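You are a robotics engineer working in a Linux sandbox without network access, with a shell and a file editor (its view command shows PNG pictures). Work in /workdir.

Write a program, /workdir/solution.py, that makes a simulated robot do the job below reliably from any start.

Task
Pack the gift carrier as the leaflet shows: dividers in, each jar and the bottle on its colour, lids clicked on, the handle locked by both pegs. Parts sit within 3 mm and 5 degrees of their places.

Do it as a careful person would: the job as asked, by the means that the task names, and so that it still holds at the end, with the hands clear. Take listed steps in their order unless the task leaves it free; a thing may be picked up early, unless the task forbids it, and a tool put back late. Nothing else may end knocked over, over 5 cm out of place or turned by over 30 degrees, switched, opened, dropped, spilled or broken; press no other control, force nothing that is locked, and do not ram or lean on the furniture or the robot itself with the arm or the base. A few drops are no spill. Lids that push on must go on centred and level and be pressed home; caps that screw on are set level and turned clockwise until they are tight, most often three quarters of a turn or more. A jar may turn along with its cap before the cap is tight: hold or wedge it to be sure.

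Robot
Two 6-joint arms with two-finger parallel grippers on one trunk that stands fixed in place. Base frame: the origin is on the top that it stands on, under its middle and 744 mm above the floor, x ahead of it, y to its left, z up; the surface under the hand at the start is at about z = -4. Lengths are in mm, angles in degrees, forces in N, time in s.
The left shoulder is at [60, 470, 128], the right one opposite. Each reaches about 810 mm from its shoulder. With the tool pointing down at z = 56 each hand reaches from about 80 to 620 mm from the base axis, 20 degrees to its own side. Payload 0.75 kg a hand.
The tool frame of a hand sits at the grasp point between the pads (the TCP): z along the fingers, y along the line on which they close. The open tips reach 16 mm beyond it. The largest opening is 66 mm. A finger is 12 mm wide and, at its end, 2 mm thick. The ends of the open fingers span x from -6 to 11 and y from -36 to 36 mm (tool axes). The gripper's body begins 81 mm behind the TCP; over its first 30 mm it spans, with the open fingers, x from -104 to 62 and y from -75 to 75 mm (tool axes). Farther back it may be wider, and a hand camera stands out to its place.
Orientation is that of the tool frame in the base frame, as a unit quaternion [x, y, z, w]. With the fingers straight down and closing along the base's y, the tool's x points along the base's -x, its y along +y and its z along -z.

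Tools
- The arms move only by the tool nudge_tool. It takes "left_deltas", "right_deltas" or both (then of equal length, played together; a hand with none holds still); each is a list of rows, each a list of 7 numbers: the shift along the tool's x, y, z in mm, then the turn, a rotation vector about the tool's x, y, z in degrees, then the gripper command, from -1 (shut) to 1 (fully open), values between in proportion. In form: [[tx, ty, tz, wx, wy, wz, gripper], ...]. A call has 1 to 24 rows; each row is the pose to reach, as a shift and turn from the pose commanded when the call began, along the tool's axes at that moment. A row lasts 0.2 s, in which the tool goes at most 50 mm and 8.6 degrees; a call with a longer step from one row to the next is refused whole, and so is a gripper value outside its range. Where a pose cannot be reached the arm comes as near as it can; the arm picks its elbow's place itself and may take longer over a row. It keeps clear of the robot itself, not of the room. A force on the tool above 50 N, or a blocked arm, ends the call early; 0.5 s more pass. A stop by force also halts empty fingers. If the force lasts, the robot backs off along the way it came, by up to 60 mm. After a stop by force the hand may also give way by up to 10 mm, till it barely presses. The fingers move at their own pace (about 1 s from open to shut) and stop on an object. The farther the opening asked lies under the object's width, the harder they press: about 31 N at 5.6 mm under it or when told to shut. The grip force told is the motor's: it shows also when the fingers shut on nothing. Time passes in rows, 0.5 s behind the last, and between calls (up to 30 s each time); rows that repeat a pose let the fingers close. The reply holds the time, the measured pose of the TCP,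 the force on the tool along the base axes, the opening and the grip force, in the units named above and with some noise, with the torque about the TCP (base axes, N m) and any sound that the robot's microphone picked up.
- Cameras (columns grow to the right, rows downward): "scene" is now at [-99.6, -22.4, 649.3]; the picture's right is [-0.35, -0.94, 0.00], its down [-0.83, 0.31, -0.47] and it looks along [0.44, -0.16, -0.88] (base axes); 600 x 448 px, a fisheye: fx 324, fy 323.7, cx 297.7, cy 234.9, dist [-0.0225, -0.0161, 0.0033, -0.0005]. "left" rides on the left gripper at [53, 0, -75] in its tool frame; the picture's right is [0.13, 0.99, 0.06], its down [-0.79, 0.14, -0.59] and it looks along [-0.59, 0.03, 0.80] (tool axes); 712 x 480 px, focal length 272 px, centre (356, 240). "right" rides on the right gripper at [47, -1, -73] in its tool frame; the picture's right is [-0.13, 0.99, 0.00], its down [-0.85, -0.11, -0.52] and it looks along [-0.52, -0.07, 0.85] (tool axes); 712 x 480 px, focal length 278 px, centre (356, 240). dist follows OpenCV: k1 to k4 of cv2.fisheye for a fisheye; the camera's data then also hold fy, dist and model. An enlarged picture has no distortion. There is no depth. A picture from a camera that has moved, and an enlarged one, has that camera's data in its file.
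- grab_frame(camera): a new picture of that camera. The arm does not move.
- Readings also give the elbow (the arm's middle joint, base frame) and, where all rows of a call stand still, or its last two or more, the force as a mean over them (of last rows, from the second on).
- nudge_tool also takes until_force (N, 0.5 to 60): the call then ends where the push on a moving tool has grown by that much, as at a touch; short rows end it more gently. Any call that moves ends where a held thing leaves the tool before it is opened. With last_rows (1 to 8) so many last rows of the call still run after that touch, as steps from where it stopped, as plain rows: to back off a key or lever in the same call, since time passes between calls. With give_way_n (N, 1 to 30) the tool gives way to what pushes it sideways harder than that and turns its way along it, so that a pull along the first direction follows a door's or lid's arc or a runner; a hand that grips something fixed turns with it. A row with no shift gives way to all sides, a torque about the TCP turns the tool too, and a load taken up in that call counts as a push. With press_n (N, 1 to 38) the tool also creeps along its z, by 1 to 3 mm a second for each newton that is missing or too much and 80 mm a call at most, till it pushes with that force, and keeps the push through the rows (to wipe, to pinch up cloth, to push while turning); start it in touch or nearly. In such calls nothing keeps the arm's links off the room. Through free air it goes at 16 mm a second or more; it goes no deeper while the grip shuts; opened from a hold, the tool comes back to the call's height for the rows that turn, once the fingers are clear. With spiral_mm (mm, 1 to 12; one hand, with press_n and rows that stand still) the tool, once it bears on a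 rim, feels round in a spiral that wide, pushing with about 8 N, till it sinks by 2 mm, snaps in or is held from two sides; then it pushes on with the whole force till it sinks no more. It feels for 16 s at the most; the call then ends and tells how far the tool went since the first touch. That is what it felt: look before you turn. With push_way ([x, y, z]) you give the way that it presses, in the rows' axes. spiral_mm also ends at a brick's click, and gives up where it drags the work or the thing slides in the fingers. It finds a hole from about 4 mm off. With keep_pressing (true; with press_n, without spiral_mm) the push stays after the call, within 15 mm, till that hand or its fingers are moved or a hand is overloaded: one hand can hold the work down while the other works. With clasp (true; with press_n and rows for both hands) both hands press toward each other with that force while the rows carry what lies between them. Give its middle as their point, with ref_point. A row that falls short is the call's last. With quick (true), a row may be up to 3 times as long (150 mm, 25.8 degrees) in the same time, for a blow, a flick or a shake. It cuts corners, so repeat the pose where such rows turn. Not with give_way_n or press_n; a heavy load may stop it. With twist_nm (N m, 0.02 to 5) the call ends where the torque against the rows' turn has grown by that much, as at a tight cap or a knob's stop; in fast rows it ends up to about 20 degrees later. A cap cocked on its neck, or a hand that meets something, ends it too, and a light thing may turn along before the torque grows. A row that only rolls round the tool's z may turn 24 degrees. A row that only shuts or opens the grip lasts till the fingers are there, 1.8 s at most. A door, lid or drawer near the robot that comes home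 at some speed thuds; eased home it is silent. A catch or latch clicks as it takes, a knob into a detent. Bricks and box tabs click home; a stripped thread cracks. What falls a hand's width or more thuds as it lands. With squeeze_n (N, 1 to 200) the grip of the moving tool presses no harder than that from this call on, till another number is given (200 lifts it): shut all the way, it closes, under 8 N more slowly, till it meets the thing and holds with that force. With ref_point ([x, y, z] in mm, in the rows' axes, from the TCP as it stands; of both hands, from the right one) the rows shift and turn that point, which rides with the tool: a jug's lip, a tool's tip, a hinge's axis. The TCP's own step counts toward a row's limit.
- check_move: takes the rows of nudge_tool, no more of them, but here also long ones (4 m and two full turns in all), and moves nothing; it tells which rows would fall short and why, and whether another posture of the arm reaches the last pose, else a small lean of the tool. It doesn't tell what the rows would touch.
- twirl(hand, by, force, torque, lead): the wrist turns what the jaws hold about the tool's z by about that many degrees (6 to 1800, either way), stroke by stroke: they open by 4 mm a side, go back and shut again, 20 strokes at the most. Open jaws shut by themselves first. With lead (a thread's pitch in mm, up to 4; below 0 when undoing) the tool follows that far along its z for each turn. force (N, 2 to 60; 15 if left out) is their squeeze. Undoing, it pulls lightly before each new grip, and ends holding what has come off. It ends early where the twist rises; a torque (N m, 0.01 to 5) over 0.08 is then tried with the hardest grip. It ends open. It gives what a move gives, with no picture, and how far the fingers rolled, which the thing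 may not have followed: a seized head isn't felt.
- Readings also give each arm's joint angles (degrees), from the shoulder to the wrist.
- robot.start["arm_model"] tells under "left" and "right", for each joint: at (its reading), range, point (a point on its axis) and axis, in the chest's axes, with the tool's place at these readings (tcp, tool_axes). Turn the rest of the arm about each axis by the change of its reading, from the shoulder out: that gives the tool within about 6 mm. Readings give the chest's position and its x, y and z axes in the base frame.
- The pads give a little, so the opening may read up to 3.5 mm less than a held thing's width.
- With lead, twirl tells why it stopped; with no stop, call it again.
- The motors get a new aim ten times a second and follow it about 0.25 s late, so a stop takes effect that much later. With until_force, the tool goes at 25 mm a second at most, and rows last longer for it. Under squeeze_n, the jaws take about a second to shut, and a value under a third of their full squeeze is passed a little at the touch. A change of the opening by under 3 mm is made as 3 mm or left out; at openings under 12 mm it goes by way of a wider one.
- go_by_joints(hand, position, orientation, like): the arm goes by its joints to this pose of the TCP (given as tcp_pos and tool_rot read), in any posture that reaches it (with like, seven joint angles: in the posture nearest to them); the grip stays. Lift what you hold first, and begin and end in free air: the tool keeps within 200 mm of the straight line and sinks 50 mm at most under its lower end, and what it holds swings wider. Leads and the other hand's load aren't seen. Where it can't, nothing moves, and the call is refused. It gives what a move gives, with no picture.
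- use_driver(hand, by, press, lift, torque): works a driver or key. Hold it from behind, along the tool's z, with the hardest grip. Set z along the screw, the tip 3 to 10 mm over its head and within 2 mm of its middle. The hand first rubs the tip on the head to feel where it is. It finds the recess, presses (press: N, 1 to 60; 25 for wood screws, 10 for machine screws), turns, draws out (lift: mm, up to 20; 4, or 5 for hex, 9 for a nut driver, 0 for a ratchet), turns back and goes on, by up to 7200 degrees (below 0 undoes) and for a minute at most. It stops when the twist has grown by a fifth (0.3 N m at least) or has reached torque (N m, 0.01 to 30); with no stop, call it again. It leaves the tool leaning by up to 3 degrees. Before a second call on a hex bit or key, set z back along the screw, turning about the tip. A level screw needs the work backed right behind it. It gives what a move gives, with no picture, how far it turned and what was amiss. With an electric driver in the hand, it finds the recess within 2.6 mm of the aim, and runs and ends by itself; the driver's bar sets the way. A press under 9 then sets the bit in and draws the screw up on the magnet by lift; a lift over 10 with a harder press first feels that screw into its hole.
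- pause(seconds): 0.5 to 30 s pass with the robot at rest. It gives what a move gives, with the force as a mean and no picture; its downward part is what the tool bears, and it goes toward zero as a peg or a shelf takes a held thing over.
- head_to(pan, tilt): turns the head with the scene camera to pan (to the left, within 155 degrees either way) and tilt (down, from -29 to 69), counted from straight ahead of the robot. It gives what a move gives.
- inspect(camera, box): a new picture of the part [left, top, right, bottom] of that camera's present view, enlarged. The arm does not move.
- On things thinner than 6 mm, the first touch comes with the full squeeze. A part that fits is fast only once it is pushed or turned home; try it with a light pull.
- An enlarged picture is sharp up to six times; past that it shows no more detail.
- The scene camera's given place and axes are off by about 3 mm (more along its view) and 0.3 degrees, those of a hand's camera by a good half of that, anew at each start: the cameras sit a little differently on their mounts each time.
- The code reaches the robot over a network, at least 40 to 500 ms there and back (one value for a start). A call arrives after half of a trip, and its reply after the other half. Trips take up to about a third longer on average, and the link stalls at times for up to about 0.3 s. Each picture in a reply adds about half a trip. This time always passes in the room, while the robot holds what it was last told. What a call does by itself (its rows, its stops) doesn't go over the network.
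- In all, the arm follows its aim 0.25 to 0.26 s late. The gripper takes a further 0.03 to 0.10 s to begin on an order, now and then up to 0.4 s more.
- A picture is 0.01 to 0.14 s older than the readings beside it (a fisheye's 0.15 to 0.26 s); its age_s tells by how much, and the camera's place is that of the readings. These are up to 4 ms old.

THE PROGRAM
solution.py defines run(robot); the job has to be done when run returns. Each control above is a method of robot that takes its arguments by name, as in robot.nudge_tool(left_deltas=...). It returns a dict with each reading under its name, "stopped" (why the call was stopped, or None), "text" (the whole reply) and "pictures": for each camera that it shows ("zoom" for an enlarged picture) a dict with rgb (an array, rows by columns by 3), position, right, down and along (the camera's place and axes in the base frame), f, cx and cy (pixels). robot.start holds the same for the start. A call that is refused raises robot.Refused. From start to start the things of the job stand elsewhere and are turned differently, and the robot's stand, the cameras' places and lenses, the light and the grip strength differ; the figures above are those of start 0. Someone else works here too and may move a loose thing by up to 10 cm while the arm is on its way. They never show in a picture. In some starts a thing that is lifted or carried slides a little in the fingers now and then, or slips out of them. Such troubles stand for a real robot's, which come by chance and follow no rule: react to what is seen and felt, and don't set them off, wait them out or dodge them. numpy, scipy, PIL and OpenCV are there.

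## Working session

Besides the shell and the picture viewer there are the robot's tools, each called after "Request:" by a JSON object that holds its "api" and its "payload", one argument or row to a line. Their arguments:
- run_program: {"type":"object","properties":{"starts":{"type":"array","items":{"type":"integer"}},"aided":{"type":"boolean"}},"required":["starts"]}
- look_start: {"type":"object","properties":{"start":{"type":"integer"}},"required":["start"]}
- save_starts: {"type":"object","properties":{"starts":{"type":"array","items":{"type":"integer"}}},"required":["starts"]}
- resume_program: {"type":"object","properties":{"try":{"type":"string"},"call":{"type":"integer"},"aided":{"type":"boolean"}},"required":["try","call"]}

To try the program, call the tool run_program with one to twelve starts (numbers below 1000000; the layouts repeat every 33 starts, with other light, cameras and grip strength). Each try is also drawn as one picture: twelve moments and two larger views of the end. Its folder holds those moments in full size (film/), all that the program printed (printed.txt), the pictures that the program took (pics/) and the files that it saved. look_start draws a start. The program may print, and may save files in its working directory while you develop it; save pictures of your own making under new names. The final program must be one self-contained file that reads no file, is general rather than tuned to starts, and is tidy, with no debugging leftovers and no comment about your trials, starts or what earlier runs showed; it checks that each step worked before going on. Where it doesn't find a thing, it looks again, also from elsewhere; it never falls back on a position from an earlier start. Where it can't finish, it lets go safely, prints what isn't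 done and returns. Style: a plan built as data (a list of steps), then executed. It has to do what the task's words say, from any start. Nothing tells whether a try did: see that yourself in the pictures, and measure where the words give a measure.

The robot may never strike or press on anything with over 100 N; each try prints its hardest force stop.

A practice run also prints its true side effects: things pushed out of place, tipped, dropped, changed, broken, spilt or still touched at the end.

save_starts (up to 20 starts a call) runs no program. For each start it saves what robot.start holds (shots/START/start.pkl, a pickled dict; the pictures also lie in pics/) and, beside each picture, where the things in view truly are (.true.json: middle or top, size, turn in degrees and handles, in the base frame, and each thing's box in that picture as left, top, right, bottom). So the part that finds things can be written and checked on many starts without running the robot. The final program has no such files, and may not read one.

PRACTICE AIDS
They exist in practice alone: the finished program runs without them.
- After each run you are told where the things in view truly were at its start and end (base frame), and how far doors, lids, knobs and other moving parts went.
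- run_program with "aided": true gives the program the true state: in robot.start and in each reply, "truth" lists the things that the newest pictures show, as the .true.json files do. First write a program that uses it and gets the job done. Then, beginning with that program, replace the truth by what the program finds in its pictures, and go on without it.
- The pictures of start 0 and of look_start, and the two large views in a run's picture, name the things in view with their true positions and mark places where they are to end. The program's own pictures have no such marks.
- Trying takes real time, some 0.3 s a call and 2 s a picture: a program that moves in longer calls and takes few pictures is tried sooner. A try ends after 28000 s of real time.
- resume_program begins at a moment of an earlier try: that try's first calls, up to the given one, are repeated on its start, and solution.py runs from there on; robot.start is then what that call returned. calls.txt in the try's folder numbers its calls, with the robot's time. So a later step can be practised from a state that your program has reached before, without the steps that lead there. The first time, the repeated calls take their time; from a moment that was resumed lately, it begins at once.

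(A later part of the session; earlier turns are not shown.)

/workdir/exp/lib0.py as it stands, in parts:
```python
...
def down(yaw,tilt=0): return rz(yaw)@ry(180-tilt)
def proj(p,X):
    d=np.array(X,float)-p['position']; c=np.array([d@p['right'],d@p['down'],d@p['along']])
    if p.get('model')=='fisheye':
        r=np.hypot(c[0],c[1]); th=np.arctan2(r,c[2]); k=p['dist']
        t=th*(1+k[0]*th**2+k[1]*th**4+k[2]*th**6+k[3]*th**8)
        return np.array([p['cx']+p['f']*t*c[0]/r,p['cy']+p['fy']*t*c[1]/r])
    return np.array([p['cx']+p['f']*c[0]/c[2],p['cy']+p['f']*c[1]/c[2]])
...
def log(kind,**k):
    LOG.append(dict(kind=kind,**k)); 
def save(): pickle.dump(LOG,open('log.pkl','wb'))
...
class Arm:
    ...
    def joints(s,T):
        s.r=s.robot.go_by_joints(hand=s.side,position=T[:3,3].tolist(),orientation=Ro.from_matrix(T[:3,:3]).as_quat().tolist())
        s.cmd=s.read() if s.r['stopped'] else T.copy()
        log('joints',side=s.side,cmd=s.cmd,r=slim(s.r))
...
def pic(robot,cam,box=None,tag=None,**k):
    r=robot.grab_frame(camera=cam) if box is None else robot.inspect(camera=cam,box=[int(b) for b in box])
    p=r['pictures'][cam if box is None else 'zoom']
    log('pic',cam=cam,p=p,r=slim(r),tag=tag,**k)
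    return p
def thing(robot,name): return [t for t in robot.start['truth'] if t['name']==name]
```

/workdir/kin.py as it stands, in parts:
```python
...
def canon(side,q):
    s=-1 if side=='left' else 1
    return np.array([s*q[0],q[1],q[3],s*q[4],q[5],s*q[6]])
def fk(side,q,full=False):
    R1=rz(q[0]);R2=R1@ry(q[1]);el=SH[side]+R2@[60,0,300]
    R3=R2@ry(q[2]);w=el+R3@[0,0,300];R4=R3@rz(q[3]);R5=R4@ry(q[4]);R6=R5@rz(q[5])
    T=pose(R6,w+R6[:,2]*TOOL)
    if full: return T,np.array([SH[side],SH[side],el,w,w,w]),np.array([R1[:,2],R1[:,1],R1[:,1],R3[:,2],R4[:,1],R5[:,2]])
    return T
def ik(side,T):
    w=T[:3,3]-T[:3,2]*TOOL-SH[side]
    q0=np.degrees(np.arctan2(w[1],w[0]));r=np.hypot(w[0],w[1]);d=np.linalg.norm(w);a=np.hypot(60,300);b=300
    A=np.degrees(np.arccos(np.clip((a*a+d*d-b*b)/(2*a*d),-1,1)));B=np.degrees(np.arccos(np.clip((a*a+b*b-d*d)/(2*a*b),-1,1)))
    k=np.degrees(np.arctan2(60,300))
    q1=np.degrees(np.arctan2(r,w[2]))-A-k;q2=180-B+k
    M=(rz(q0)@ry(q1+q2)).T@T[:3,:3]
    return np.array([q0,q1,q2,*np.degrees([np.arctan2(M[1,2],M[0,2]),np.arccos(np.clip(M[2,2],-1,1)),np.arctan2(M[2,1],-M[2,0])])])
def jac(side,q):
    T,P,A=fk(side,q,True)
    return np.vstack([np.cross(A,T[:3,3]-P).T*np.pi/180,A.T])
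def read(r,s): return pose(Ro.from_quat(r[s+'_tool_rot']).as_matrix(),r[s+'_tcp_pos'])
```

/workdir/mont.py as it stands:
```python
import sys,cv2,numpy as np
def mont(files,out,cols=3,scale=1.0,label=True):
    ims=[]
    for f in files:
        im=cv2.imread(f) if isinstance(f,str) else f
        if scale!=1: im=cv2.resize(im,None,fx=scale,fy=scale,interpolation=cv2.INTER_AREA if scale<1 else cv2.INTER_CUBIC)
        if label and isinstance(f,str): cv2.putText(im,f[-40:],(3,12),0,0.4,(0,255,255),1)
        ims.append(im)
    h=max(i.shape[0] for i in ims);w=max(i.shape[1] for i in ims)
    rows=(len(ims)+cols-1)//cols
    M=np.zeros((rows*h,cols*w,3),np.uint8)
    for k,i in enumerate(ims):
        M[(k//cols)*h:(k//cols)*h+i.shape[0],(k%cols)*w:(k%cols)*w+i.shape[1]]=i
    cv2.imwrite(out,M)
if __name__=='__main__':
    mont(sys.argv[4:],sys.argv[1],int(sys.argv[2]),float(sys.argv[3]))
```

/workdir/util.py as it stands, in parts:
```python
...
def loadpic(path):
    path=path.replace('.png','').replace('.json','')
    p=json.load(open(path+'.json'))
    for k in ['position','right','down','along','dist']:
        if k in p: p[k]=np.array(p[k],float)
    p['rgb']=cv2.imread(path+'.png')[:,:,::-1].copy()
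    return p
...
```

View /workdir/tmp/m.png

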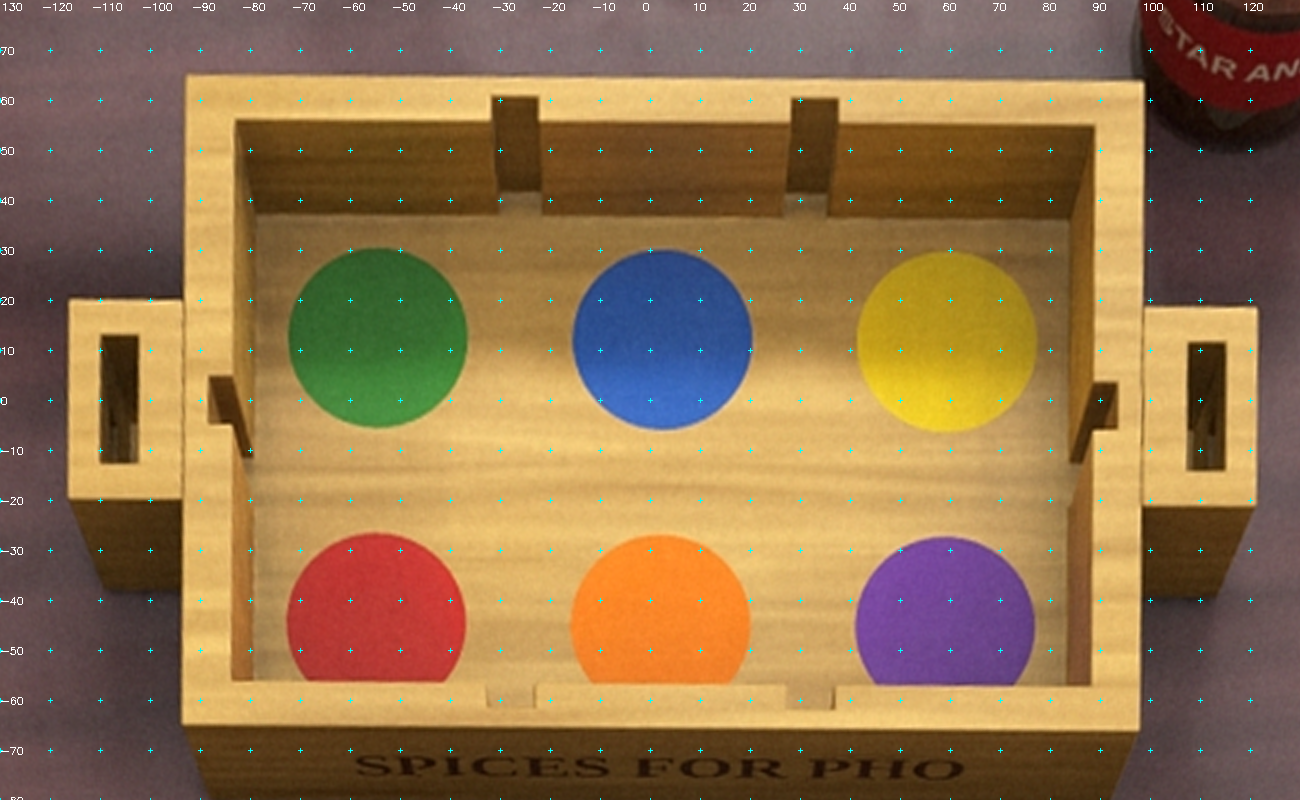

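```bash
cd /workdir; mkdir -p src; cat > src/a_geom.py <<'E'
import itertools

import cv2
import numpy as np
from scipy import ndimage
from scipy.linalg import block_diag
from scipy.optimize import linear_sum_assignment
from scipy.spatial.transform import Rotation

cv2.setNumThreads(1)

# ---------------------------------------------------------------- geometry (mm, degrees)

RAD = np.pi / 180
EX, EY, EZ = np.eye(3)
norm = np.linalg.norm
inv = np.linalg.inv


def rot(vector):
    """Rotation matrix of a rotation vector."""
    return cv2.Rodrigues(np.asarray(vector, float) * RAD)[0]


def rotvec(R):
    return Rotation.from_matrix(R[:3, :3]).as_rotvec() / RAD


def rx(a):
    return rot([a, 0, 0])


def ry(a):
    return rot([0, a, 0])


def rz(a):
    return rot([0, 0, a])


def pose(R=None, p=(0, 0, 0)):
    T = np.eye(4)
    if R is not None:
        T[:3, :3] = R
    T[:3, 3] = p
    return T


def shift(x=0.0, y=0.0, z=0.0):
    return pose(p=(x, y, z))


def apply(T, points):
    return np.asarray(points, float) @ T[:3, :3].T + T[:3, 3]


def twist(x):
    """The pose of a shift x[:3] and a turn x[3:]."""
    return pose(rot(x[3:]), x[:3])


def between(A, B):
    """Shift and turn that lead from pose A to pose B, along A's axes."""
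    D = inv(A) @ B
    return np.concatenate([D[:3, 3], rotvec(D)])


def heading(T):
    return np.arctan2(T[1, 0], T[0, 0]) / RAD


def lean(T):
    return np.arccos(np.clip(T[2, 2], -1, 1)) / RAD


def wrap(a, period=360.0):
    return (a + period / 2) % period - period / 2


def unit(v):
    return v / (norm(v, axis=-1, keepdims=True) + 1e-12)


def spread(*sigmas):
    return np.diag(np.square(sigmas).astype(float) + 1e-8)


E
cat > src/b_shapes.py <<'E'
# ---------------------------------------------------------------- shapes of the parts

class Shape:
    """Edges to look for, and boxes and drums that hide what is behind them.

    A loop that runs anticlockwise has polarity +1 if it is brighter inside."""

    def __init__(self, step=4.0):
        self.step = step
        self.points, self.tangents = np.zeros((0, 3)), np.zeros((0, 3))
        self.polarity = np.zeros(0)
        self.boxes = np.zeros((0, 2, 3))
        self.drums = np.zeros((0, 3))
        self.flanks = np.zeros((0, 3))

    def add(self, points, tangents, polarity):
        self.points = np.vstack([self.points, points])
        self.tangents = np.vstack([self.tangents, np.broadcast_to(tangents, points.shape)])
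        self.polarity = np.append(self.polarity, np.full(len(points), polarity))

    def line(self, a, b, polarity=0, step=None):
        a, b = np.array(a, float), np.array(b, float)
        n = max(2, round(norm(b - a) / (step or self.step)))
        t = (np.arange(n) + 1) / (n + 1)
        self.add(a + t[:, None] * (b - a), unit(b - a), polarity)

    def loop(self, corners, polarity=0, step=None):
        for a, b in zip(corners, [*corners[1:], corners[0]]):
            self.line(a, b, polarity, step)

    def rectangle(self, x0, x1, y0, y1, z, polarity=0, step=None):
        self.loop([(x0, y0, z), (x1, y0, z), (x1, y1, z), (x0, y1, z)], polarity, step)

    def circle(self, radius, z, polarity=0, centre=(0, 0), n=32):
        a = (np.arange(n) + 0.5) * 2 * np.pi / n
        out = np.stack([np.cos(a), np.sin(a), 0 * a], 1)
        self.add(radius * out + [*centre, z], np.cross(EZ, out), polarity)

    def box(self, x0, x1, y0, y1, z0, z1):
        corners = np.sort([[x0, y0, z0], [x1, y1, z1]], axis=0)
        self.boxes = np.concatenate([self.boxes, corners[None]])

    def drum(self, radius, z0, z1, flanks=True):
        self.drums = np.vstack([self.drums, [radius, z0, z1]])
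        if flanks:
            self.flanks = np.vstack([self.flanks, [radius, z0, z1]])

    def scaled(self, k):
        other = Shape()
        other.tangents, other.polarity = self.tangents, self.polarity
        for name in ("points", "boxes", "drums", "flanks"):
            setattr(other, name, getattr(self, name) * k)
        return other

    def edges(self, eye):
        """Points, tangents and polarities, with the drums' outlines as seen from eye."""
        points, tangents, polarity = [self.points], [self.tangents], [self.polarity]
        far, bearing = np.hypot(eye[0], eye[1]), np.arctan2(eye[1], eye[0])
        for radius, z0, z1 in self.flanks:
            if far > 1.15 * radius:
                z = np.linspace(z0, z1, max(4, int((z1 - z0) / 4)) + 2)[1:-1]
                for side in (-1, 1):
                    a = bearing + side * np.arccos(radius / far)
                    points.append(np.stack([0 * z + radius * np.cos(a), 0 * z + radius * np.sin(a), z], 1))
                    tangents.append(np.tile(EZ, (len(z), 1)))
                    polarity.append(0 * z)
        return np.vstack(points), np.vstack(tangents), np.concatenate(polarity)

    def hides(self, eye, points, grow):
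        """Which of the points lie behind this shape, made larger by grow."""
        d = points - eye + 1e-9
        hidden = np.zeros(len(points), bool)
        if len(self.boxes):
            a = (self.boxes[:, 0] - grow - eye)[:, :, None] / d.T
            b = (self.boxes[:, 1] + grow - eye)[:, :, None] / d.T
            enter, leave = np.minimum(a, b).max(1), np.maximum(a, b).min(1)
            hidden |= ((enter < leave) & (enter < 1) & (leave > 0)).any(0)
        for radius, z0, z1 in self.drums:
            a, b = (z0 - grow - eye[2]) / d[:, 2], (z1 + grow - eye[2]) / d[:, 2]
            dd = (d[:, :2] ** 2).sum(1)
            mid = -(d[:, :2] @ eye[:2]) / dd
            half = np.sqrt(np.maximum(mid ** 2 - (eye[:2] @ eye[:2] - (radius + grow) ** 2) / dd, 0))
            enter = np.maximum(np.minimum(a, b), mid - half)
            leave = np.minimum(np.maximum(a, b), mid + half)
            hidden |= (enter < leave) & (enter < 1) & (leave > 0)
        return hidden


E
cat > src/c_fit.py <<'E'
# ---------------------------------------------------------------- fitting shapes to pictures

class Frame:
    """A pose relative to a parent frame, or to the world."""

    def __init__(self, T, parent=None):
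        self.T, self.parent = T, parent

    @property
    def W(self):
        return self.T if self.parent is None else self.parent.W @ self.T

    def chain(self):
        return [self] + (self.parent.chain() if self.parent else [])

    def attach(self, parent):
        W = self.W
        self.T, self.parent = (inv(parent.W) @ W if parent else W), parent


class Thing(Frame):
    def __init__(self, kind, shape, T, colour=None):
        super().__init__(T)
        self.kind, self.shape, self.colour = kind, shape, colour


def camera_pose(picture):
    u, _, v = np.linalg.svd(np.array([picture["right"], picture["down"], picture["along"]]).T)
    return pose(u @ v, picture["position"])


class View:
    """A picture without distortion, the frame of its camera, and a mask of what the robot hides."""

    def __init__(self, picture, frame):
        self.rgb = np.ascontiguousarray(picture["rgb"])
        self.soft = cv2.GaussianBlur(self.rgb.astype(np.float32), (0, 0), 0.7)
        self.f, self.centre = picture["f"], np.array([picture["cx"], picture["cy"]]) - 0.5
        self.size = np.array(self.rgb.shape[1::-1])
        self.frame = frame
        self.mask = np.zeros(self.rgb.shape[:2], np.uint8)

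    def project(self, points):
        c = apply(inv(self.frame.W), points)
        return self.centre + self.f * c[..., :2] / np.maximum(c[..., 2:], 1e-3)

    def on_level(self, uv, z):
        """Where the rays through these pixels meet the level z."""
        W = self.frame.W
        xy = (np.asarray(uv, float) - self.centre) / self.f
        d = xy @ W[:3, :2].T + W[:3, 2]
        return W[:3, 3] + d * ((z - W[2, 3]) / d[..., 2])[..., None]

    def shows(self, uv, border=3):
        inside = ((uv > border) & (uv < self.size - 1 - border)).all(-1)
        u, v = np.moveaxis(np.clip(uv + 0.5, 0, self.size - 1).astype(int), -1, 0)
        return inside & (self.mask[v, u] == 0)

    def sample(self, uv):
        uv = np.asarray(uv, np.float32)
        grid = uv.reshape(len(uv), -1, 2)
        values = cv2.remap(self.soft, grid, None, cv2.INTER_LINEAR, borderMode=cv2.BORDER_REPLICATE)
        return values.reshape(*uv.shape[:-1], 3)


def visible_edges(view, thing, others):
    """World points, tangents and polarities of the edges of a thing that a view shows."""
    eye, W = view.frame.W[:3, 3], thing.W
    local_eye = apply(inv(W), eye)
    points, tangents, polarity = thing.shape.edges(local_eye)
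    world, tangents = apply(W, points), tangents @ W[:3, :3].T
    across = norm(np.cross(tangents, unit(world - eye)), axis=1) > 0.25
    keep = np.flatnonzero(view.shows(view.project(world)) & across)
    keep = keep[~thing.shape.hides(local_eye, points[keep], -0.25)]
    for other in others:
        if other is not thing and len(keep):
            back = inv(other.W)
            grow = -0.25 if thing.chain()[-1] is other.chain()[-1] else 1.0
            keep = keep[~other.shape.hides(apply(back, eye), apply(back, world[keep]), grow)]
    return world[keep], tangents[keep], polarity[keep]


class Probes:
    """Short search lines across the edges that things should have in a view."""

    def __init__(self, view, things, others, frames):
        found = [visible_edges(view, thing, others) for thing in things]
        self.view = view
        self.owner = np.concatenate([np.full(len(f[0]), i) for i, f in enumerate(found)])
        points, tangents, self.polarity = (np.concatenate(part) for part in zip(*found))
        self.uv = view.project(points)
        self.along = unit(view.project(points + 0.1 * tangents) - self.uv)
        self.normal = np.stack([self.along[:, 1], -self.along[:, 0]], 1)
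        camera = view.frame.W
        c = apply(inv(camera), points)
        slope = np.column_stack([self.normal, -(self.normal * c[:, :2]).sum(1) / c[:, 2]])
        slope = (slope * (view.f / c[:, 2:])) @ camera[:3, :3].T
        self.per_mm = norm(slope, axis=1)
        self.J = np.zeros((len(points), 6 * len(frames)))
        for k, frame in enumerate(frames):
            sign = np.array([frame in thing.chain() for thing in things], float) - (frame in view.frame.chain())
            W = frame.W
            turn = np.cross(points - W[:3, 3], slope) * RAD
            self.J[:, 6 * k:6 * k + 6] = sign[self.owner, None] * np.hstack([slope @ W[:3, :3], turn @ W[:3, :3]])

    def scan(self, reach):
        """Strength (0 to 1) and exact offset of the edges on each line, within reach pixels."""
        steps = np.arange(-reach - 2, reach + 3)
        if not len(self.uv):
            return np.zeros((2, 0, 2 * reach + 1))
        line = self.uv[:, None] + steps[:, None] * self.normal[:, None]
        colour = sum(self.view.sample(line + t * self.along[:, None]) for t in (-1.5, 0, 1.5)) / 3
        change = colour[:, 2:] - colour[:, :-2]
        level = (colour[:, 2:] + colour[:, :-2]) / 2 + 20
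        size = norm(change, axis=2)
        relative = change / level
        light = relative.mean(2)
        contrast = np.sqrt(light ** 2 + 4 * relative.var(2))[:, 1:-1]
        before, here, after = size[:, :-2], size[:, 1:-1], size[:, 2:]
        peak = (here > before) & (here >= after) & self.view.shows(line[:, 2:-2], 2)
        offset = steps[2:-2] + np.clip(0.5 * (after - before) / (2 * here - before - after + 1e-6), -0.5, 0.5)
        strength = peak * contrast ** 2 / (contrast ** 2 + 0.12 ** 2)
        strength *= np.where(light[:, 1:-1] * self.polarity[:, None] < 0, 0.3, 1.0)
        return strength, offset


def search(J, strength, prior, rng):
    """The change of pose, out of the prior's range, that brings most probes onto edges."""
    reach = strength.shape[1] // 2
    rows = np.arange(len(J))[:, None]
    root = np.linalg.cholesky(prior)
    A = J @ root
    gain, axes = np.linalg.eigh(A.T @ A / len(A))
    gain = np.sqrt(np.maximum(gain, 1e-9))
    blur = max(1.0, gain.max() / 3)
    pool, width = np.zeros((len(prior), 1)), 1.3 * np.ones_like(gain)
    while True:
        kernel = -0.5 * (np.arange(-int(3 * blur), int(3 * blur) + 1) / blur) ** 2
        soft = np.exp(ndimage.grey_dilation(np.log(strength + 1e-4), structure=kernel[None]))
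        soft[:, [0, -1]] = 0
        parents = pool[:, rng.integers(pool.shape[1], size=700)]
        pool = np.hstack([pool, parents + axes @ (width[:, None] * rng.normal(size=parents.shape))])
        at = np.clip(A @ pool + reach + 0.5, 0, 2 * reach).astype(int)
        score = soft[rows, at].mean(0) - 0.003 * (pool ** 2).sum(0)
        pool = pool[:, np.argsort(-score)[:20]]
        if blur <= 0.9:
            return root @ pool[:, 0]
        width = np.minimum(0.9 * blur / gain, 0.8)
        blur = max(0.9, 0.6 * blur)


def fit(views, things, priors, others=(), coarse=True):
    """Move the frames in priors (frame: covariance along its own axes) till the things' edges
    lie on the edges in the views. Gives the new covariances, and for each thing the share of
    its probes that found an edge and their number."""
    frames, rng = list(priors), np.random.default_rng(0)
    start = [frame.T.copy() for frame in frames]
    prior = block_diag(*priors.values())
    pull = inv(prior)
    others = list(dict.fromkeys([*things, *others]))

    def move(x):
        for k, frame in enumerate(frames):
            frame.T = frame.T @ twist(x[6 * k:6 * k + 6])

    for stage in ["search"] * coarse + [(2.0, 1.4, 1.0), (1.0, 0.8, 0.7, 0.7)]:
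        probes = [Probes(view, things, others, frames) for view in views]
        J = np.vstack([p.J for p in probes])
        if len(J) < 6:
            return dict(priors), {thing: (0.0, 0) for thing in things}
        if stage == "search":
            reach = int(np.clip(3 * np.sqrt(np.percentile(((J @ prior) * J).sum(1), 90)) + 3, 6, 70))
            strength = np.vstack([p.scan(reach)[0] for p in probes])
            some = rng.permutation(len(J))[:400]
            move(search(J[some], strength[some], prior, rng))
            continue
        strength, offset = (np.vstack(part) for part in zip(*(p.scan(7) for p in probes)))
        slack = np.hypot(1.0, 0.2 * np.concatenate([p.per_mm for p in probes]))
        gone = np.concatenate([between(T, frame.T) for T, frame in zip(start, frames)])
        x = np.zeros(len(prior))
        for sigma in stage:
            for _ in range(2):
                miss = (offset - (J @ x)[:, None]) / (sigma * slack[:, None])
                like = strength * np.exp(-0.5 * miss ** 2)
                total = like.sum(1) + 1e-9
                trust = total / (total + 0.12)
                weight = trust / slack ** 2
                H = J.T @ (J * weight[:, None]) + pull
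                x = np.linalg.solve(H, J.T @ (weight * (like * offset).sum(1) / total) - pull @ gone)
        move(x)
    owner = np.concatenate([p.owner for p in probes])
    counts = np.bincount(owner, minlength=len(things))
    shares = np.bincount(owner, total > 0.15, len(things)) / np.maximum(counts, 1)
    after = inv(H)
    return ({frame: after[6 * k:6 * k + 6, 6 * k:6 * k + 6] for k, frame in enumerate(frames)},
            {thing: (shares[i], counts[i]) for i, thing in enumerate(things)})


E
cat > dev.py <<'E'
import os
os.environ['OPENBLAS_NUM_THREADS']='1'
import glob,pickle,sys,time,json
for _f in sorted(glob.glob('/workdir/src/*.py')): exec(compile(open(_f).read(),_f,'exec'))
from mont import mont
np.set_printoptions(precision=2,suppress=True,linewidth=200,floatmode='fixed',sign=' ')
def draw(view,things,others=(),k=1,col=(0,255,0),im=None):
    if im is None:
        im=view.rgb[:,:,::-1].copy(); im[view.mask>0]=im[view.mask>0]//2+np.uint8([60,0,0])
        if k!=1: im=cv2.resize(im,None,fx=k,fy=k,interpolation=cv2.INTER_CUBIC)
    for t in things:
        P,_,_=visible_edges(view,t,[*things,*others])
        for u in (view.project(P)+0.5)*k-0.5: cv2.circle(im,(int(round(u[0])),int(round(u[1]))),1,col,-1)
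    return im
E
cat > t5.py <<'E'
from dev import *
import kin
D0=dict(ox=96,oy=65,ix=86,iy=56,gd=5,gw=4.8,sx=119,sy=20,s0=105.2,s1=112.8,sw=12.8,h=44,fl=10,sr=19,sz=10.2,bot=0,hz=24,hw=3.8,hh=3.8)
def carrier_shape(ox,oy,ix,iy,gd,gw,sx,sy,s0,s1,sw,h,fl,sr,sz,bot,hz,hw,hh):
    s=Shape(5)
    half=[(ox,-oy),(ox,-sy),(sx,-sy),(sx,sy),(ox,sy),(ox,oy)]
    outer=half+[(-x,-y) for x,y in half]
    s.loop([(x,y,h) for x,y in outer],1); s.loop([(x,y,bot) for x,y in outer],0,10)
    for x,y in outer:
        if (abs(x),abs(y))!=(ox,sy): s.line((x,y,bot),(x,y,h),0,8)
    half=[(ix,-iy),(ix,-gw),(ix+gd,-gw),(ix+gd,gw),(ix,gw),(ix,iy)]
    for c in (30,-30): half+=[(c+gw,iy),(c+gw,iy+gd),(c-gw,iy+gd),(c-gw,iy)]
    s.loop([(x,y,h) for x,y in half]+[(-x,-y,h) for x,y in half],-1)
    s.box(-ox,ox,-oy,oy,bot,fl)
    for k in(-1,1):
        s.rectangle(*sorted((k*s0,k*s1)),-sw,sw,h,-1,3)
        s.loop([(k*sx,k*y,hz+z) for y,z in[(-hw,-hh),(hw,-hh),(hw,hh),(-hw,hh)]],-1,2.5)
        s.box(k*ox,k*sx,-sy,sy,bot,h);s.box(k*(ix+gd),k*ox,-oy,oy,bot,h);s.box(-ox,ox,k*(iy+gd),k*oy,bot,h)
        for a,b in[(-ox,-30-gw),(-30+gw,30-gw),(30+gw,ox)]: s.box(a,b,k*iy,k*oy,bot,h)
        for m in(-1,1): s.box(k*ix,k*ox,m*gw,m*oy,bot,h)
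        for c in(-60,0,60): s.circle(sr,sz,0,(c,30*k),20)
    return s
if __name__=='__main__':
  out={}
  for run in ['005_start0','005_start33','005_start7']:
    L=pickle.load(open(f'runs/{run}/log.pkl','rb'))
    tr=[t for t in L[0]['r']['truth'] if t['name']=='gift carrier'][0]
    k=tr['size'][0]/238
    car=Thing('carrier',carrier_shape(**D0).scaled(k),pose(rz(tr['yaw']),[*tr['centre'][:2],tr['foot_top_z'][0]]))
    V=[View(e['p'],Frame(camera_pose(e['p']))) for e in L if e.get('tag')=='car']
    T0=car.T.copy();t=time.time()
    c,q=fit(V,[car],{car:spread(3,3,4,.5,.5,1)})
    print(run,between(T0,car.T),np.sqrt(np.diag(c[car])),q[car],time.time()-t)
    ims=[];res=[]
    for e in L:
        if e.get('tag') in('kin','step'):
            tool=Frame(e['read'].copy());cam=Frame(inv(e['read'])@camera_pose(e['p']),tool);v=View(e['p'],cam)
            g=cv2.GaussianBlur(v.rgb,(0,0),2).astype(float)
            v.mask=cv2.dilate(cv2.morphologyEx(((g.max(2)<70)&(g[...,0]<g[...,2]+14)).astype(np.uint8),cv2.MORPH_OPEN,np.ones((7,7))),np.ones((11,11)))
            t=time.time()
            fit([v],[car],{tool:spread(6,6,6,3,3,3)})
            c,q=fit([v],[car],{tool:spread(3,3,3,1,1,1)})
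            E=tool.T@inv(e['read'])
            if run=='005_start0' and e['tag']=='kin':print(e['cam'][0],kin.canon(e['cam'],e['q']).round().astype(int),tool.T[:3,3]-e['read'][:3,3],rotvec(E),between(e['read'],tool.T)[3:],'%.2f %d'%q[car])
            ims.append(draw(v,[car]));res.append(dict(side=e['cam'],tag=e['tag'],q=e['q'],read=e['read'],true=tool.T,cov=c[tool],share=q[car][0],cam=camera_pose(e['p']),camtrue=cam.W,cmd=e.get('cmd')))
    out[run]=dict(car=car.T,k=k,res=res)
    print(time.time()-t,np.sort([r['share'] for r in res])[:8])
  mont(ims[0:60:10],'tmp/m.png',3,0.8)
  pickle.dump(out,open('tmp/kin.pkl','wb'))
E
python3 t5.py
```

```text
005_start0 [-5.03  0.27 -0.73  0.03  0.28  0.44] [ 0.03  0.08  0.13  0.04  0.06  0.03] (np.float64(0.9868297271872061), np.int64(1063)) 0.05921745300292969
r [  69   25   64   10   94  119] [-1.13  5.37  0.67] [ 1.04  0.37 -0.32] [-0.42  1.05  0.12] 0.98 421
r [ 74  22  74  -2  84 104] [-1.25  5.38  0.01] [ 1.07  0.39 -0.26] [-0.72  0.88  0.28] 0.99 349
r [75 22 78 -1 82 85] [-1.06  5.27 -0.05] [ 1.03  0.42 -0.33] [-0.93  0.61  0.32] 0.97 398
r [ 71  22  73   5  90  60] [-0.57  5.25 -0.11] [ 0.94  0.26 -0.35] [-1.01  0.10  0.23] 0.99 366
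r [ 68  22  74   7  88  38] [-0.15  5.27 -0.09] [ 0.92  0.28 -0.36] [-0.98 -0.23  0.22] 0.99 372
r [79 12 92 -5 85 30] [-0.13  4.67 -0.59] [ 1.00  0.36 -0.32] [-0.94 -0.49  0.32] 0.97 421
r [69  5 96  4 70 -2] [ 0.30  4.95 -0.21] [ 1.07  0.20 -0.37] [-0.49 -0.96  0.39] 0.98 442
r [ 65   9  88   5  89 -25] [ 0.51  5.22 -0.45] [ 0.98  0.06 -0.34] [-0.08 -1.01  0.22] 0.98 458
r [ 56  -3 105  -5  75 -52] [ 0.12  5.42 -0.79] [ 1.17 -0.34 -0.40] [ 0.71 -0.94  0.51] 0.95 512
r [ 66  22  74  11  88 -65] [ 0.54  6.27 -0.04] [ 1.01  0.10 -0.40] [ 0.62 -0.88  0.19] 1.00 309
r [ 67  23  68   0  94 -83] [ 0.57  6.46 -0.33] [ 1.02  0.06 -0.24] [ 0.85 -0.58  0.20] 0.94 400
r [ 63  13  88   8  73 -69] [ 0.15  6.02  0.28] [ 1.14 -0.16 -0.45] [ 0.92 -0.75  0.33] 1.00 443
r [ 68  12  88   6  70 -43] [ 0.28  5.65  0.21] [ 1.12  0.06 -0.40] [ 0.39 -1.06  0.37] 1.00 325
r [ 65  12  87   3  92 -25] [ 0.34  5.17 -0.67] [ 1.01 -0.00 -0.34] [-0.04 -1.05  0.21] 0.98 450
r [ 71   1  99   0  78   1] [ 0.34  4.98 -0.36] [ 1.01  0.23 -0.33] [-0.55 -0.87  0.34] 0.97 477
r [75 12 94 -9 66 29] [-0.09  5.10 -0.26] [ 1.10  0.38 -0.26] [-0.92 -0.57  0.50] 0.98 346
r [ 73  19  80   3  88  42] [ 0.04  5.22  0.56] [ 0.86  0.63 -0.39] [-1.10  0.12  0.25] 0.97 365
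r [ 72  19  74   7  92  62] [-0.90  4.97 -0.08] [ 0.97  0.27 -0.29] [-1.03  0.10  0.15] 0.98 381
r [ 72  13  89   6  76  41] [-0.22  4.83  0.01] [ 0.99  0.35 -0.38] [-1.05 -0.22  0.31] 0.96 410
r [77  7 92 -7 82 18] [ 0.11  4.76 -0.70] [ 1.07  0.38 -0.24] [-0.87 -0.69  0.34] 0.99 448
r [ 57  -6 113   5  76 -34] [ 0.85  5.45 -0.91] [ 1.03 -0.05 -0.43] [ 0.06 -1.06  0.33] 0.97 484
r [ 59  14  92  18  73 -67] [ 0.54  5.88 -0.08] [ 1.02 -0.22 -0.54] [ 0.81 -0.81  0.24] 0.98 413
r [ 59   5 100   4  80 -41] [ 0.79  5.53 -0.58] [ 0.97 -0.06 -0.39] [ 0.22 -0.99  0.29] 0.98 491
r [ 68   4 104   0  80 -13] [ 0.69  5.20 -0.92] [ 1.02  0.15 -0.35] [-0.36 -0.99  0.28] 0.98 478
r [73 15 83 -5 77 14] [ 0.43  5.04 -0.06] [ 1.08  0.34 -0.22] [-0.81 -0.75  0.35] 1.00 372
r [ 61  -9 115  -1  72 -28] [ 0.83  5.02 -0.90] [ 1.09  0.03 -0.35] [-0.02 -1.08  0.38] 0.97 480
l [ -74   36   51   -4   97 -124] [-1.73  4.41  4.20] [-0.62  2.31 -0.90] [-1.38  1.86  1.07] 0.96 400
l [ -74   36   53   -7   97 -105] [-1.91  4.71  4.79] [-0.78  2.51 -0.83] [-0.68  2.42  1.13] 0.97 433
l [-74  34  53   1 101 -84] [-2.96  5.61  3.46] [-0.49  2.48 -0.88] [ 0.05  2.38  1.23] 0.98 448
l [-74  28  66   0  88 -64] [-3.00  6.40  3.55] [-0.45  2.31 -0.63] [ 0.83  2.16  0.74] 0.97 445
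l [-75  25  67   2  91 -46] [-2.93  6.97  3.37] [-0.36  2.44 -0.73] [ 1.51  1.90  0.85] 0.99 404
l [-80  11  92   0  88 -29] [-3.93  6.73  4.76] [-0.23  2.69 -0.23] [ 2.13  1.50  0.74] 0.96 499
l [-72  20  79  -1  77  -2] [-1.67  8.07  3.49] [-0.45  2.04 -0.46] [ 2.10  0.28  0.28] 1.00 418
l [-65   8  91  -4  82  25] [-1.57  7.67  4.91] [-0.82  2.04 -0.43] [ 2.05 -0.79  0.47] 0.97 480
l [-57   5  94   0  83  53] [-1.82  7.31  4.25] [-1.12  1.86 -0.46] [ 1.36 -1.67  0.51] 0.99 495
l [-72  22  75   0  78  58] [ 0.16  8.37  3.01] [-0.66  1.86 -0.55] [ 1.04 -1.73  0.34] 0.95 368
l [-71  31  56   4  99  79] [ 0.84  7.08  2.83] [-0.51  2.36 -0.90] [ 0.65 -2.20  1.17] 0.97 410
l [-62  20  84 -18  71  72] [ 2.06  7.04  4.61] [-1.27  1.50 -0.22] [ 0.40 -1.93  0.11] 0.99 356
l [-69  25  65  -5  91  41] [-0.32  8.07  3.73] [-0.88  2.05 -0.78] [ 1.65 -1.47  0.84] 0.99 407
l [-68  18  82  -2  90  23] [-1.78  7.19  4.26] [-0.89  2.35 -0.39] [ 2.27 -0.82  0.80] 0.96 440
l [-71   4  94  -3  84   0] [-3.08  7.19  4.50] [-0.70  2.23 -0.45] [ 2.31  0.13  0.55] 0.99 483
l [-72  15  86  -4  70 -20] [-2.16  7.65  4.00] [-0.47  1.92 -0.29] [ 1.80  0.87 -0.02] 0.97 436
l [-74  26  62   3  94 -44] [-3.05  6.87  3.20] [-0.30  2.32 -0.85] [ 1.43  1.81  0.93] 1.00 410
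l [-74  26  68  -4  89 -63] [-2.72  6.27  4.37] [-0.58  2.38 -0.67] [ 0.94  2.22  0.78] 0.98 391
l [-74  26  66   6  88 -45] [-3.04  7.38  2.59] [-0.23  2.30 -0.65] [ 1.37  1.84  0.72] 0.97 408
l [-74  -4 108  -8  81 -13] [-4.21  6.53  6.15] [-0.66  2.37 -0.21] [ 2.33  0.66  0.47] 0.98 501
l [-68   5 102  -5  55  23] [-0.27  8.74  3.36] [-0.49  1.49 -0.08] [ 1.44 -0.47 -0.42] 0.98 437
l [-62  16  82 -15  76  61] [ 0.78  7.41  4.61] [-1.30  1.52 -0.41] [ 0.76 -1.87  0.32] 0.97 399
l [-67  13  85   6  91  33] [-2.37  7.96  3.78] [-0.62  2.40 -0.42] [ 2.13 -1.03  0.84] 0.99 477
l [-72  10  92   6  88   7] [-3.01  7.80  3.64] [-0.43  2.51 -0.29] [ 2.46 -0.04  0.73] 0.98 476
l [-74  11  92   2  63 -14] [-1.69  8.50  2.62] [-0.23  1.73 -0.23] [ 1.62  0.66 -0.21] 1.00 414
l [-63  -9 111   3  78  26] [-3.60  7.48  4.17] [-0.74  2.09 -0.36] [ 2.09 -0.75  0.38] 0.96 480
0.05207204818725586 [ 0.94  0.95  0.95  0.96  0.96  0.96  0.96  0.96]
005_start33 [ 2.67 -0.09 -0.96  0.31  0.06 -0.06] [ 0.03  0.08  0.14  0.04  0.06  0.03] (np.float64(0.9839924670433146), np.int64(1062)) 0.057356834411621094
0.04801535606384277 [ 0.90  0.90  0.91  0.91  0.91  0.91  0.91  0.91]
005_start7 [-2.15 -1.77 -0.54 -0.11  0.18 -0.01] [ 0.03  0.10  0.15  0.04  0.06  0.03] (np.float64(0.9787822878228782), np.int64(1084)) 0.04123830795288086
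0.0479733943939209 [ 0.89  0.90  0.92  0.92  0.92  0.93  0.94  0.95]
```

```bash
cd /workdir; cat > refine.py <<'E'
from dev import *
def refine(make,D,free,obs,iters=4,sig=1.0):
    """obs: list of (views, thing, scale, priors, others); frames in priors are marginalised."""
    D=dict(D)
    for it in range(iters):
        H=np.eye(len(free))*0.05;g=np.zeros(len(free));sh=[];rs=[]
        S0=make(**D);Sd=[make(**{**D,n:D[n]+1e-4}) for n in free]
        for views,thing,k,priors,others in obs:
            thing.shape=S0.scaled(k)
            if priors:
                c,q=fit(views,[thing],priors,others,coarse=False);sh.append(q[thing][0])
            A=[];b=[];w=[]
            for v in views:
                p=Probes(v,[thing],[thing,*others],list(priors))
                if len(p.uv)<3: continue
                eye=apply(inv(thing.W),v.frame.W[:3,3])
                allp=thing.shape.edges(eye)[0];alluv=v.project(apply(thing.W,allp))
                idx=np.argmin(((p.uv[:,None]-alluv[None])**2).sum(2),1)
                Jp=[]
                for S in Sd:
                    pp=S.scaled(k).edges(eye)[0]
                    Jp.append(((v.project(apply(thing.W,pp[idx]))-p.uv)*p.normal).sum(1)/1e-4 if len(pp)==len(allp) else 0*idx)
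                st,off=p.scan(7);slack=np.hypot(1,0.2*p.per_mm)
                like=st*np.exp(-0.5*(off/(sig*slack[:,None]))**2);tot=like.sum(1)+1e-9
                A.append(np.hstack([np.array(Jp).T,p.J]));b.append((like*off).sum(1)/tot);w.append(tot/(tot+0.12)/slack**2)
            if not A: continue
            A=np.vstack(A);b=np.concatenate(b);w=np.concatenate(w);n=len(free);rs.append(np.sqrt((w*b*b).sum()/w.sum()))
            F=A.T@(A*w[:,None]);f=A.T@(w*b)
            if priors:
                K=F[:n,n:]@inv(F[n:,n:]+inv(block_diag(*priors.values())))
                H+=F[:n,:n]-K@F[n:,:n];g+=f[:n]-K@f[n:]
            else: H+=F;g+=f
        x=np.linalg.solve(H,g)
        for n,d in zip(free,x): D[n]+=d
    print(' '.join('%s=%.2f(%.2f)'%(n,D[n],s) for n,s in zip(free,np.sqrt(np.diag(inv(H))))),'share %.2f rms %.2f'%(np.mean(sh) if sh else 0,np.mean(rs)))
    return D
def darkmask(v):
    g=cv2.GaussianBlur(v.rgb,(0,0),2).astype(float)
    v.mask=cv2.dilate(cv2.morphologyEx(((g.max(2)<70)&(g[...,0]<g[...,2]+14)).astype(np.uint8),cv2.MORPH_OPEN,np.ones((7,7))),np.ones((11,11)))
E
cat > t6.py <<'E'
from refine import *
from t5 import carrier_shape,D0
import kin
out=pickle.load(open('tmp/kin.pkl','rb'))
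for run,o in out.items():
    L=pickle.load(open(f'runs/{run}/log.pkl','rb'))
    obs=[];car=Thing('c',None,o['car'])
    for e,r in zip([e for e in L if e.get('tag') in('kin','step')],o['res']):
        if e['tag']=='kin' or len(obs)==26:
            v=View(e['p'],Frame(r['camtrue']));darkmask(v);obs.append(([v],car,o['k'],{v.frame:spread(3,3,3,1,1,1)},[]))
    D=refine(carrier_shape,{k:v+0.001 for k,v in D0.items()},[k for k in D0 if k not in('h','fl')],obs,3)
    for side in('left','right'):
        R=[r for r in o['res'] if r['side']==side and r['tag']=='kin']
        def feats(r):
            q=kin.ik(side,r['read']);T,P,A=kin.fk(side,q,True);J=kin.jac(side,q)
            masses=[(0.8,(P[1]+P[2])/2,1),(0.7,(P[2]+P[3])/2,2),(0.9,P[3]+A[5]*80,5)]
            tau=np.array([sum(m*9.81e-3*np.cross(c-P[j],[0,0,-1])@A[j] for m,c,l in masses if l>=j) for j in range(6)])
            B=np.eye(6);B[:3,3:]=np.cross(np.eye(3),T[:3,3]-o['car'][:3,3]).T*RAD
            Tt=block_diag(T[:3,:3],T[:3,:3])
            return np.hstack([B,J,(J*tau)[:,1:5],Tt])
        pri=np.array([4,4,4,.3,.3,.3]+[2]*6+[.5,.5,3,3]+[2,2,2,.2,.2,.2])
        H=np.diag(1/pri**2);g=0;FF=[];YY=[]
        for r in R:
            F=feats(r);y=np.r_[r['true'][:3,3]-r['read'][:3,3],rotvec(r['true']@inv(r['read']))]
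            Tt=block_diag(r['true'][:3,:3],r['true'][:3,:3]);Wt=inv(Tt@r['cov']@Tt.T+spread(.15,.15,.15,.05,.05,.05))
            H=H+F.T@Wt@F;g=g+F.T@Wt@y;FF.append(F);YY.append(y)
        x=np.linalg.solve(H,g);E=np.array(YY)-np.array(FF)@x
        print(run,side,'base',x[:6],'off',x[6:12],'\n    sag',x[12:16],'tool',x[16:],'resid',E.std(0))
    R=[r for r in o['res'] if r['tag']=='step']
    print(' step err sd',np.std([r['camtrue'][:3,3]-r['cam'][:3,3] for r in R],0),np.std([rotvec(r['camtrue']@inv(r['cam'])) for r in R],0))
E
python3 t6.py
```

```text
ox=95.91(0.04) oy=64.94(0.03) ix=85.98(0.04) iy=56.03(0.03) gd=4.93(0.04) gw=4.70(0.03) sx=118.96(0.05) sy=19.91(0.03) s0=105.02(0.05) s1=112.52(0.05) sw=12.75(0.04) sr=18.81(0.01) sz=10.38(0.04) bot=0.00(4.47) hz=28.70(0.30) hw=4.08(0.12) hh=3.80(0.28) share 0.98 rms 0.24
005_start0 left base [-1.52  6.08  1.29  0.17  0.09  0.00] off [ 0.98 -0.21 -0.47 -2.25  0.05  1.77] 
    sag [ 0.01  0.14  0.22 -0.00] tool [ 2.19  0.04 -1.37 -0.03  0.03  0.02] resid [ 0.19  0.18  0.28  0.06  0.06  0.02]
005_start0 right base [ 0.86  4.24 -2.39  0.01  0.20 -0.02] off [ 0.08 -0.76  0.14  0.43 -0.70  0.30] 
    sag [ 0.02  0.04  0.02 -0.02] tool [ 0.40 -0.64  0.90  0.09  0.06  0.00] resid [ 0.27  0.17  0.22  0.04  0.10  0.03]
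 step err sd [ 0.11  0.09  0.10] [ 0.01  0.01  0.01]
ox=95.94(0.04) oy=65.02(0.03) ix=85.82(0.04) iy=55.87(0.03) gd=4.91(0.04) gw=4.57(0.03) sx=118.93(0.05) sy=20.00(0.03) s0=105.10(0.05) s1=112.31(0.05) sw=12.58(0.05) sr=18.70(0.01) sz=10.34(0.04) bot=0.00(4.47) hz=28.50(0.30) hw=4.13(0.15) hh=3.63(0.28) share 0.96 rms 0.30
005_start33 left base [ 1.66 -0.32 -0.94  0.07 -0.15 -0.06] off [ 0.48 -0.49 -0.23 -2.18  0.00  1.70] 
    sag [ 0.02  0.09  0.13 -0.01] tool [ 0.42  1.99  1.23 -0.14  0.05  0.02] resid [ 0.19  0.18  0.30  0.06  0.08  0.03]
005_start33 right base [-2.79 -2.00 -2.22 -0.10 -0.16 -0.10] off [-0.30 -0.58  0.09  0.36 -0.63  0.42] 
    sag [ 0.01  0.04  0.07 -0.19] tool [ 2.76  0.95  2.01  0.04  0.02  0.00] resid [ 0.30  0.17  0.20  0.05  0.08  0.03]
 step err sd [ 0.16  0.15  0.11] [ 0.01  0.02  0.01]
ox=95.89(0.04) oy=64.89(0.03) ix=85.97(0.04) iy=56.03(0.03) gd=4.93(0.04) gw=4.72(0.03) sx=118.89(0.06) sy=19.88(0.03) s0=105.01(0.05) s1=112.53(0.06) sw=12.76(0.04) sr=18.82(0.02) sz=10.36(0.05) bot=0.00(4.47) hz=28.76(0.32) hw=4.30(0.15) hh=3.97(0.30) share 0.98 rms 0.21
005_start7 left base [-6.02  3.39 -0.17  0.22  0.39  0.21] off [-0.01 -0.27 -0.01 -0.31 -1.45 -1.79] 
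    sag [-0.01  0.05  0.06  0.02] tool [ 1.84  0.86  0.57 -0.05  0.26 -0.02] resid [ 0.23  0.23  0.37  0.07  0.10  0.02]
005_start7 right base [-8.01 -0.40 -1.87  0.17  0.55 -0.35] off [ 0.48 -0.45 -0.64  0.26 -2.11  1.19] 
    sag [ 0.02  0.07  0.34  0.09] tool [-1.07  0.66  1.65  0.04  0.10  0.01] resid [ 0.38  0.14  0.34  0.06  0.12  0.04]
 step err sd [ 0.13  0.12  0.11] [ 0.01  0.03  0.01]
```

```bash
cd /workdir
cat > exp/e2.py <<'E'
def run(robot):
    A={s:Arm(robot,s) for s in('left','right')}
    park={'left':pose(down(0),[330,440,280]),'right':pose(down(0),[330,-500,280])}
    for s in A: A[s].joints(park[s])
    robot.head_to(pan=0,tilt=64)
    S=pic(robot,'scene',tag='fish')
    for x0,x1 in[(-130,200),(180,640)]:
        for y0,y1 in[(-560,-170),(-190,190),(170,560)]:
            u=np.array([proj(S,[x,y,0]) for x in(x0,x1) for y in(y0,y1)])
            pic(robot,'scene',[*u.min(0),*u.max(0)],tag='tile')
    save()
E
cat exp/lib0.py exp/e2.py > solution.py
```

```text
(no output)
```

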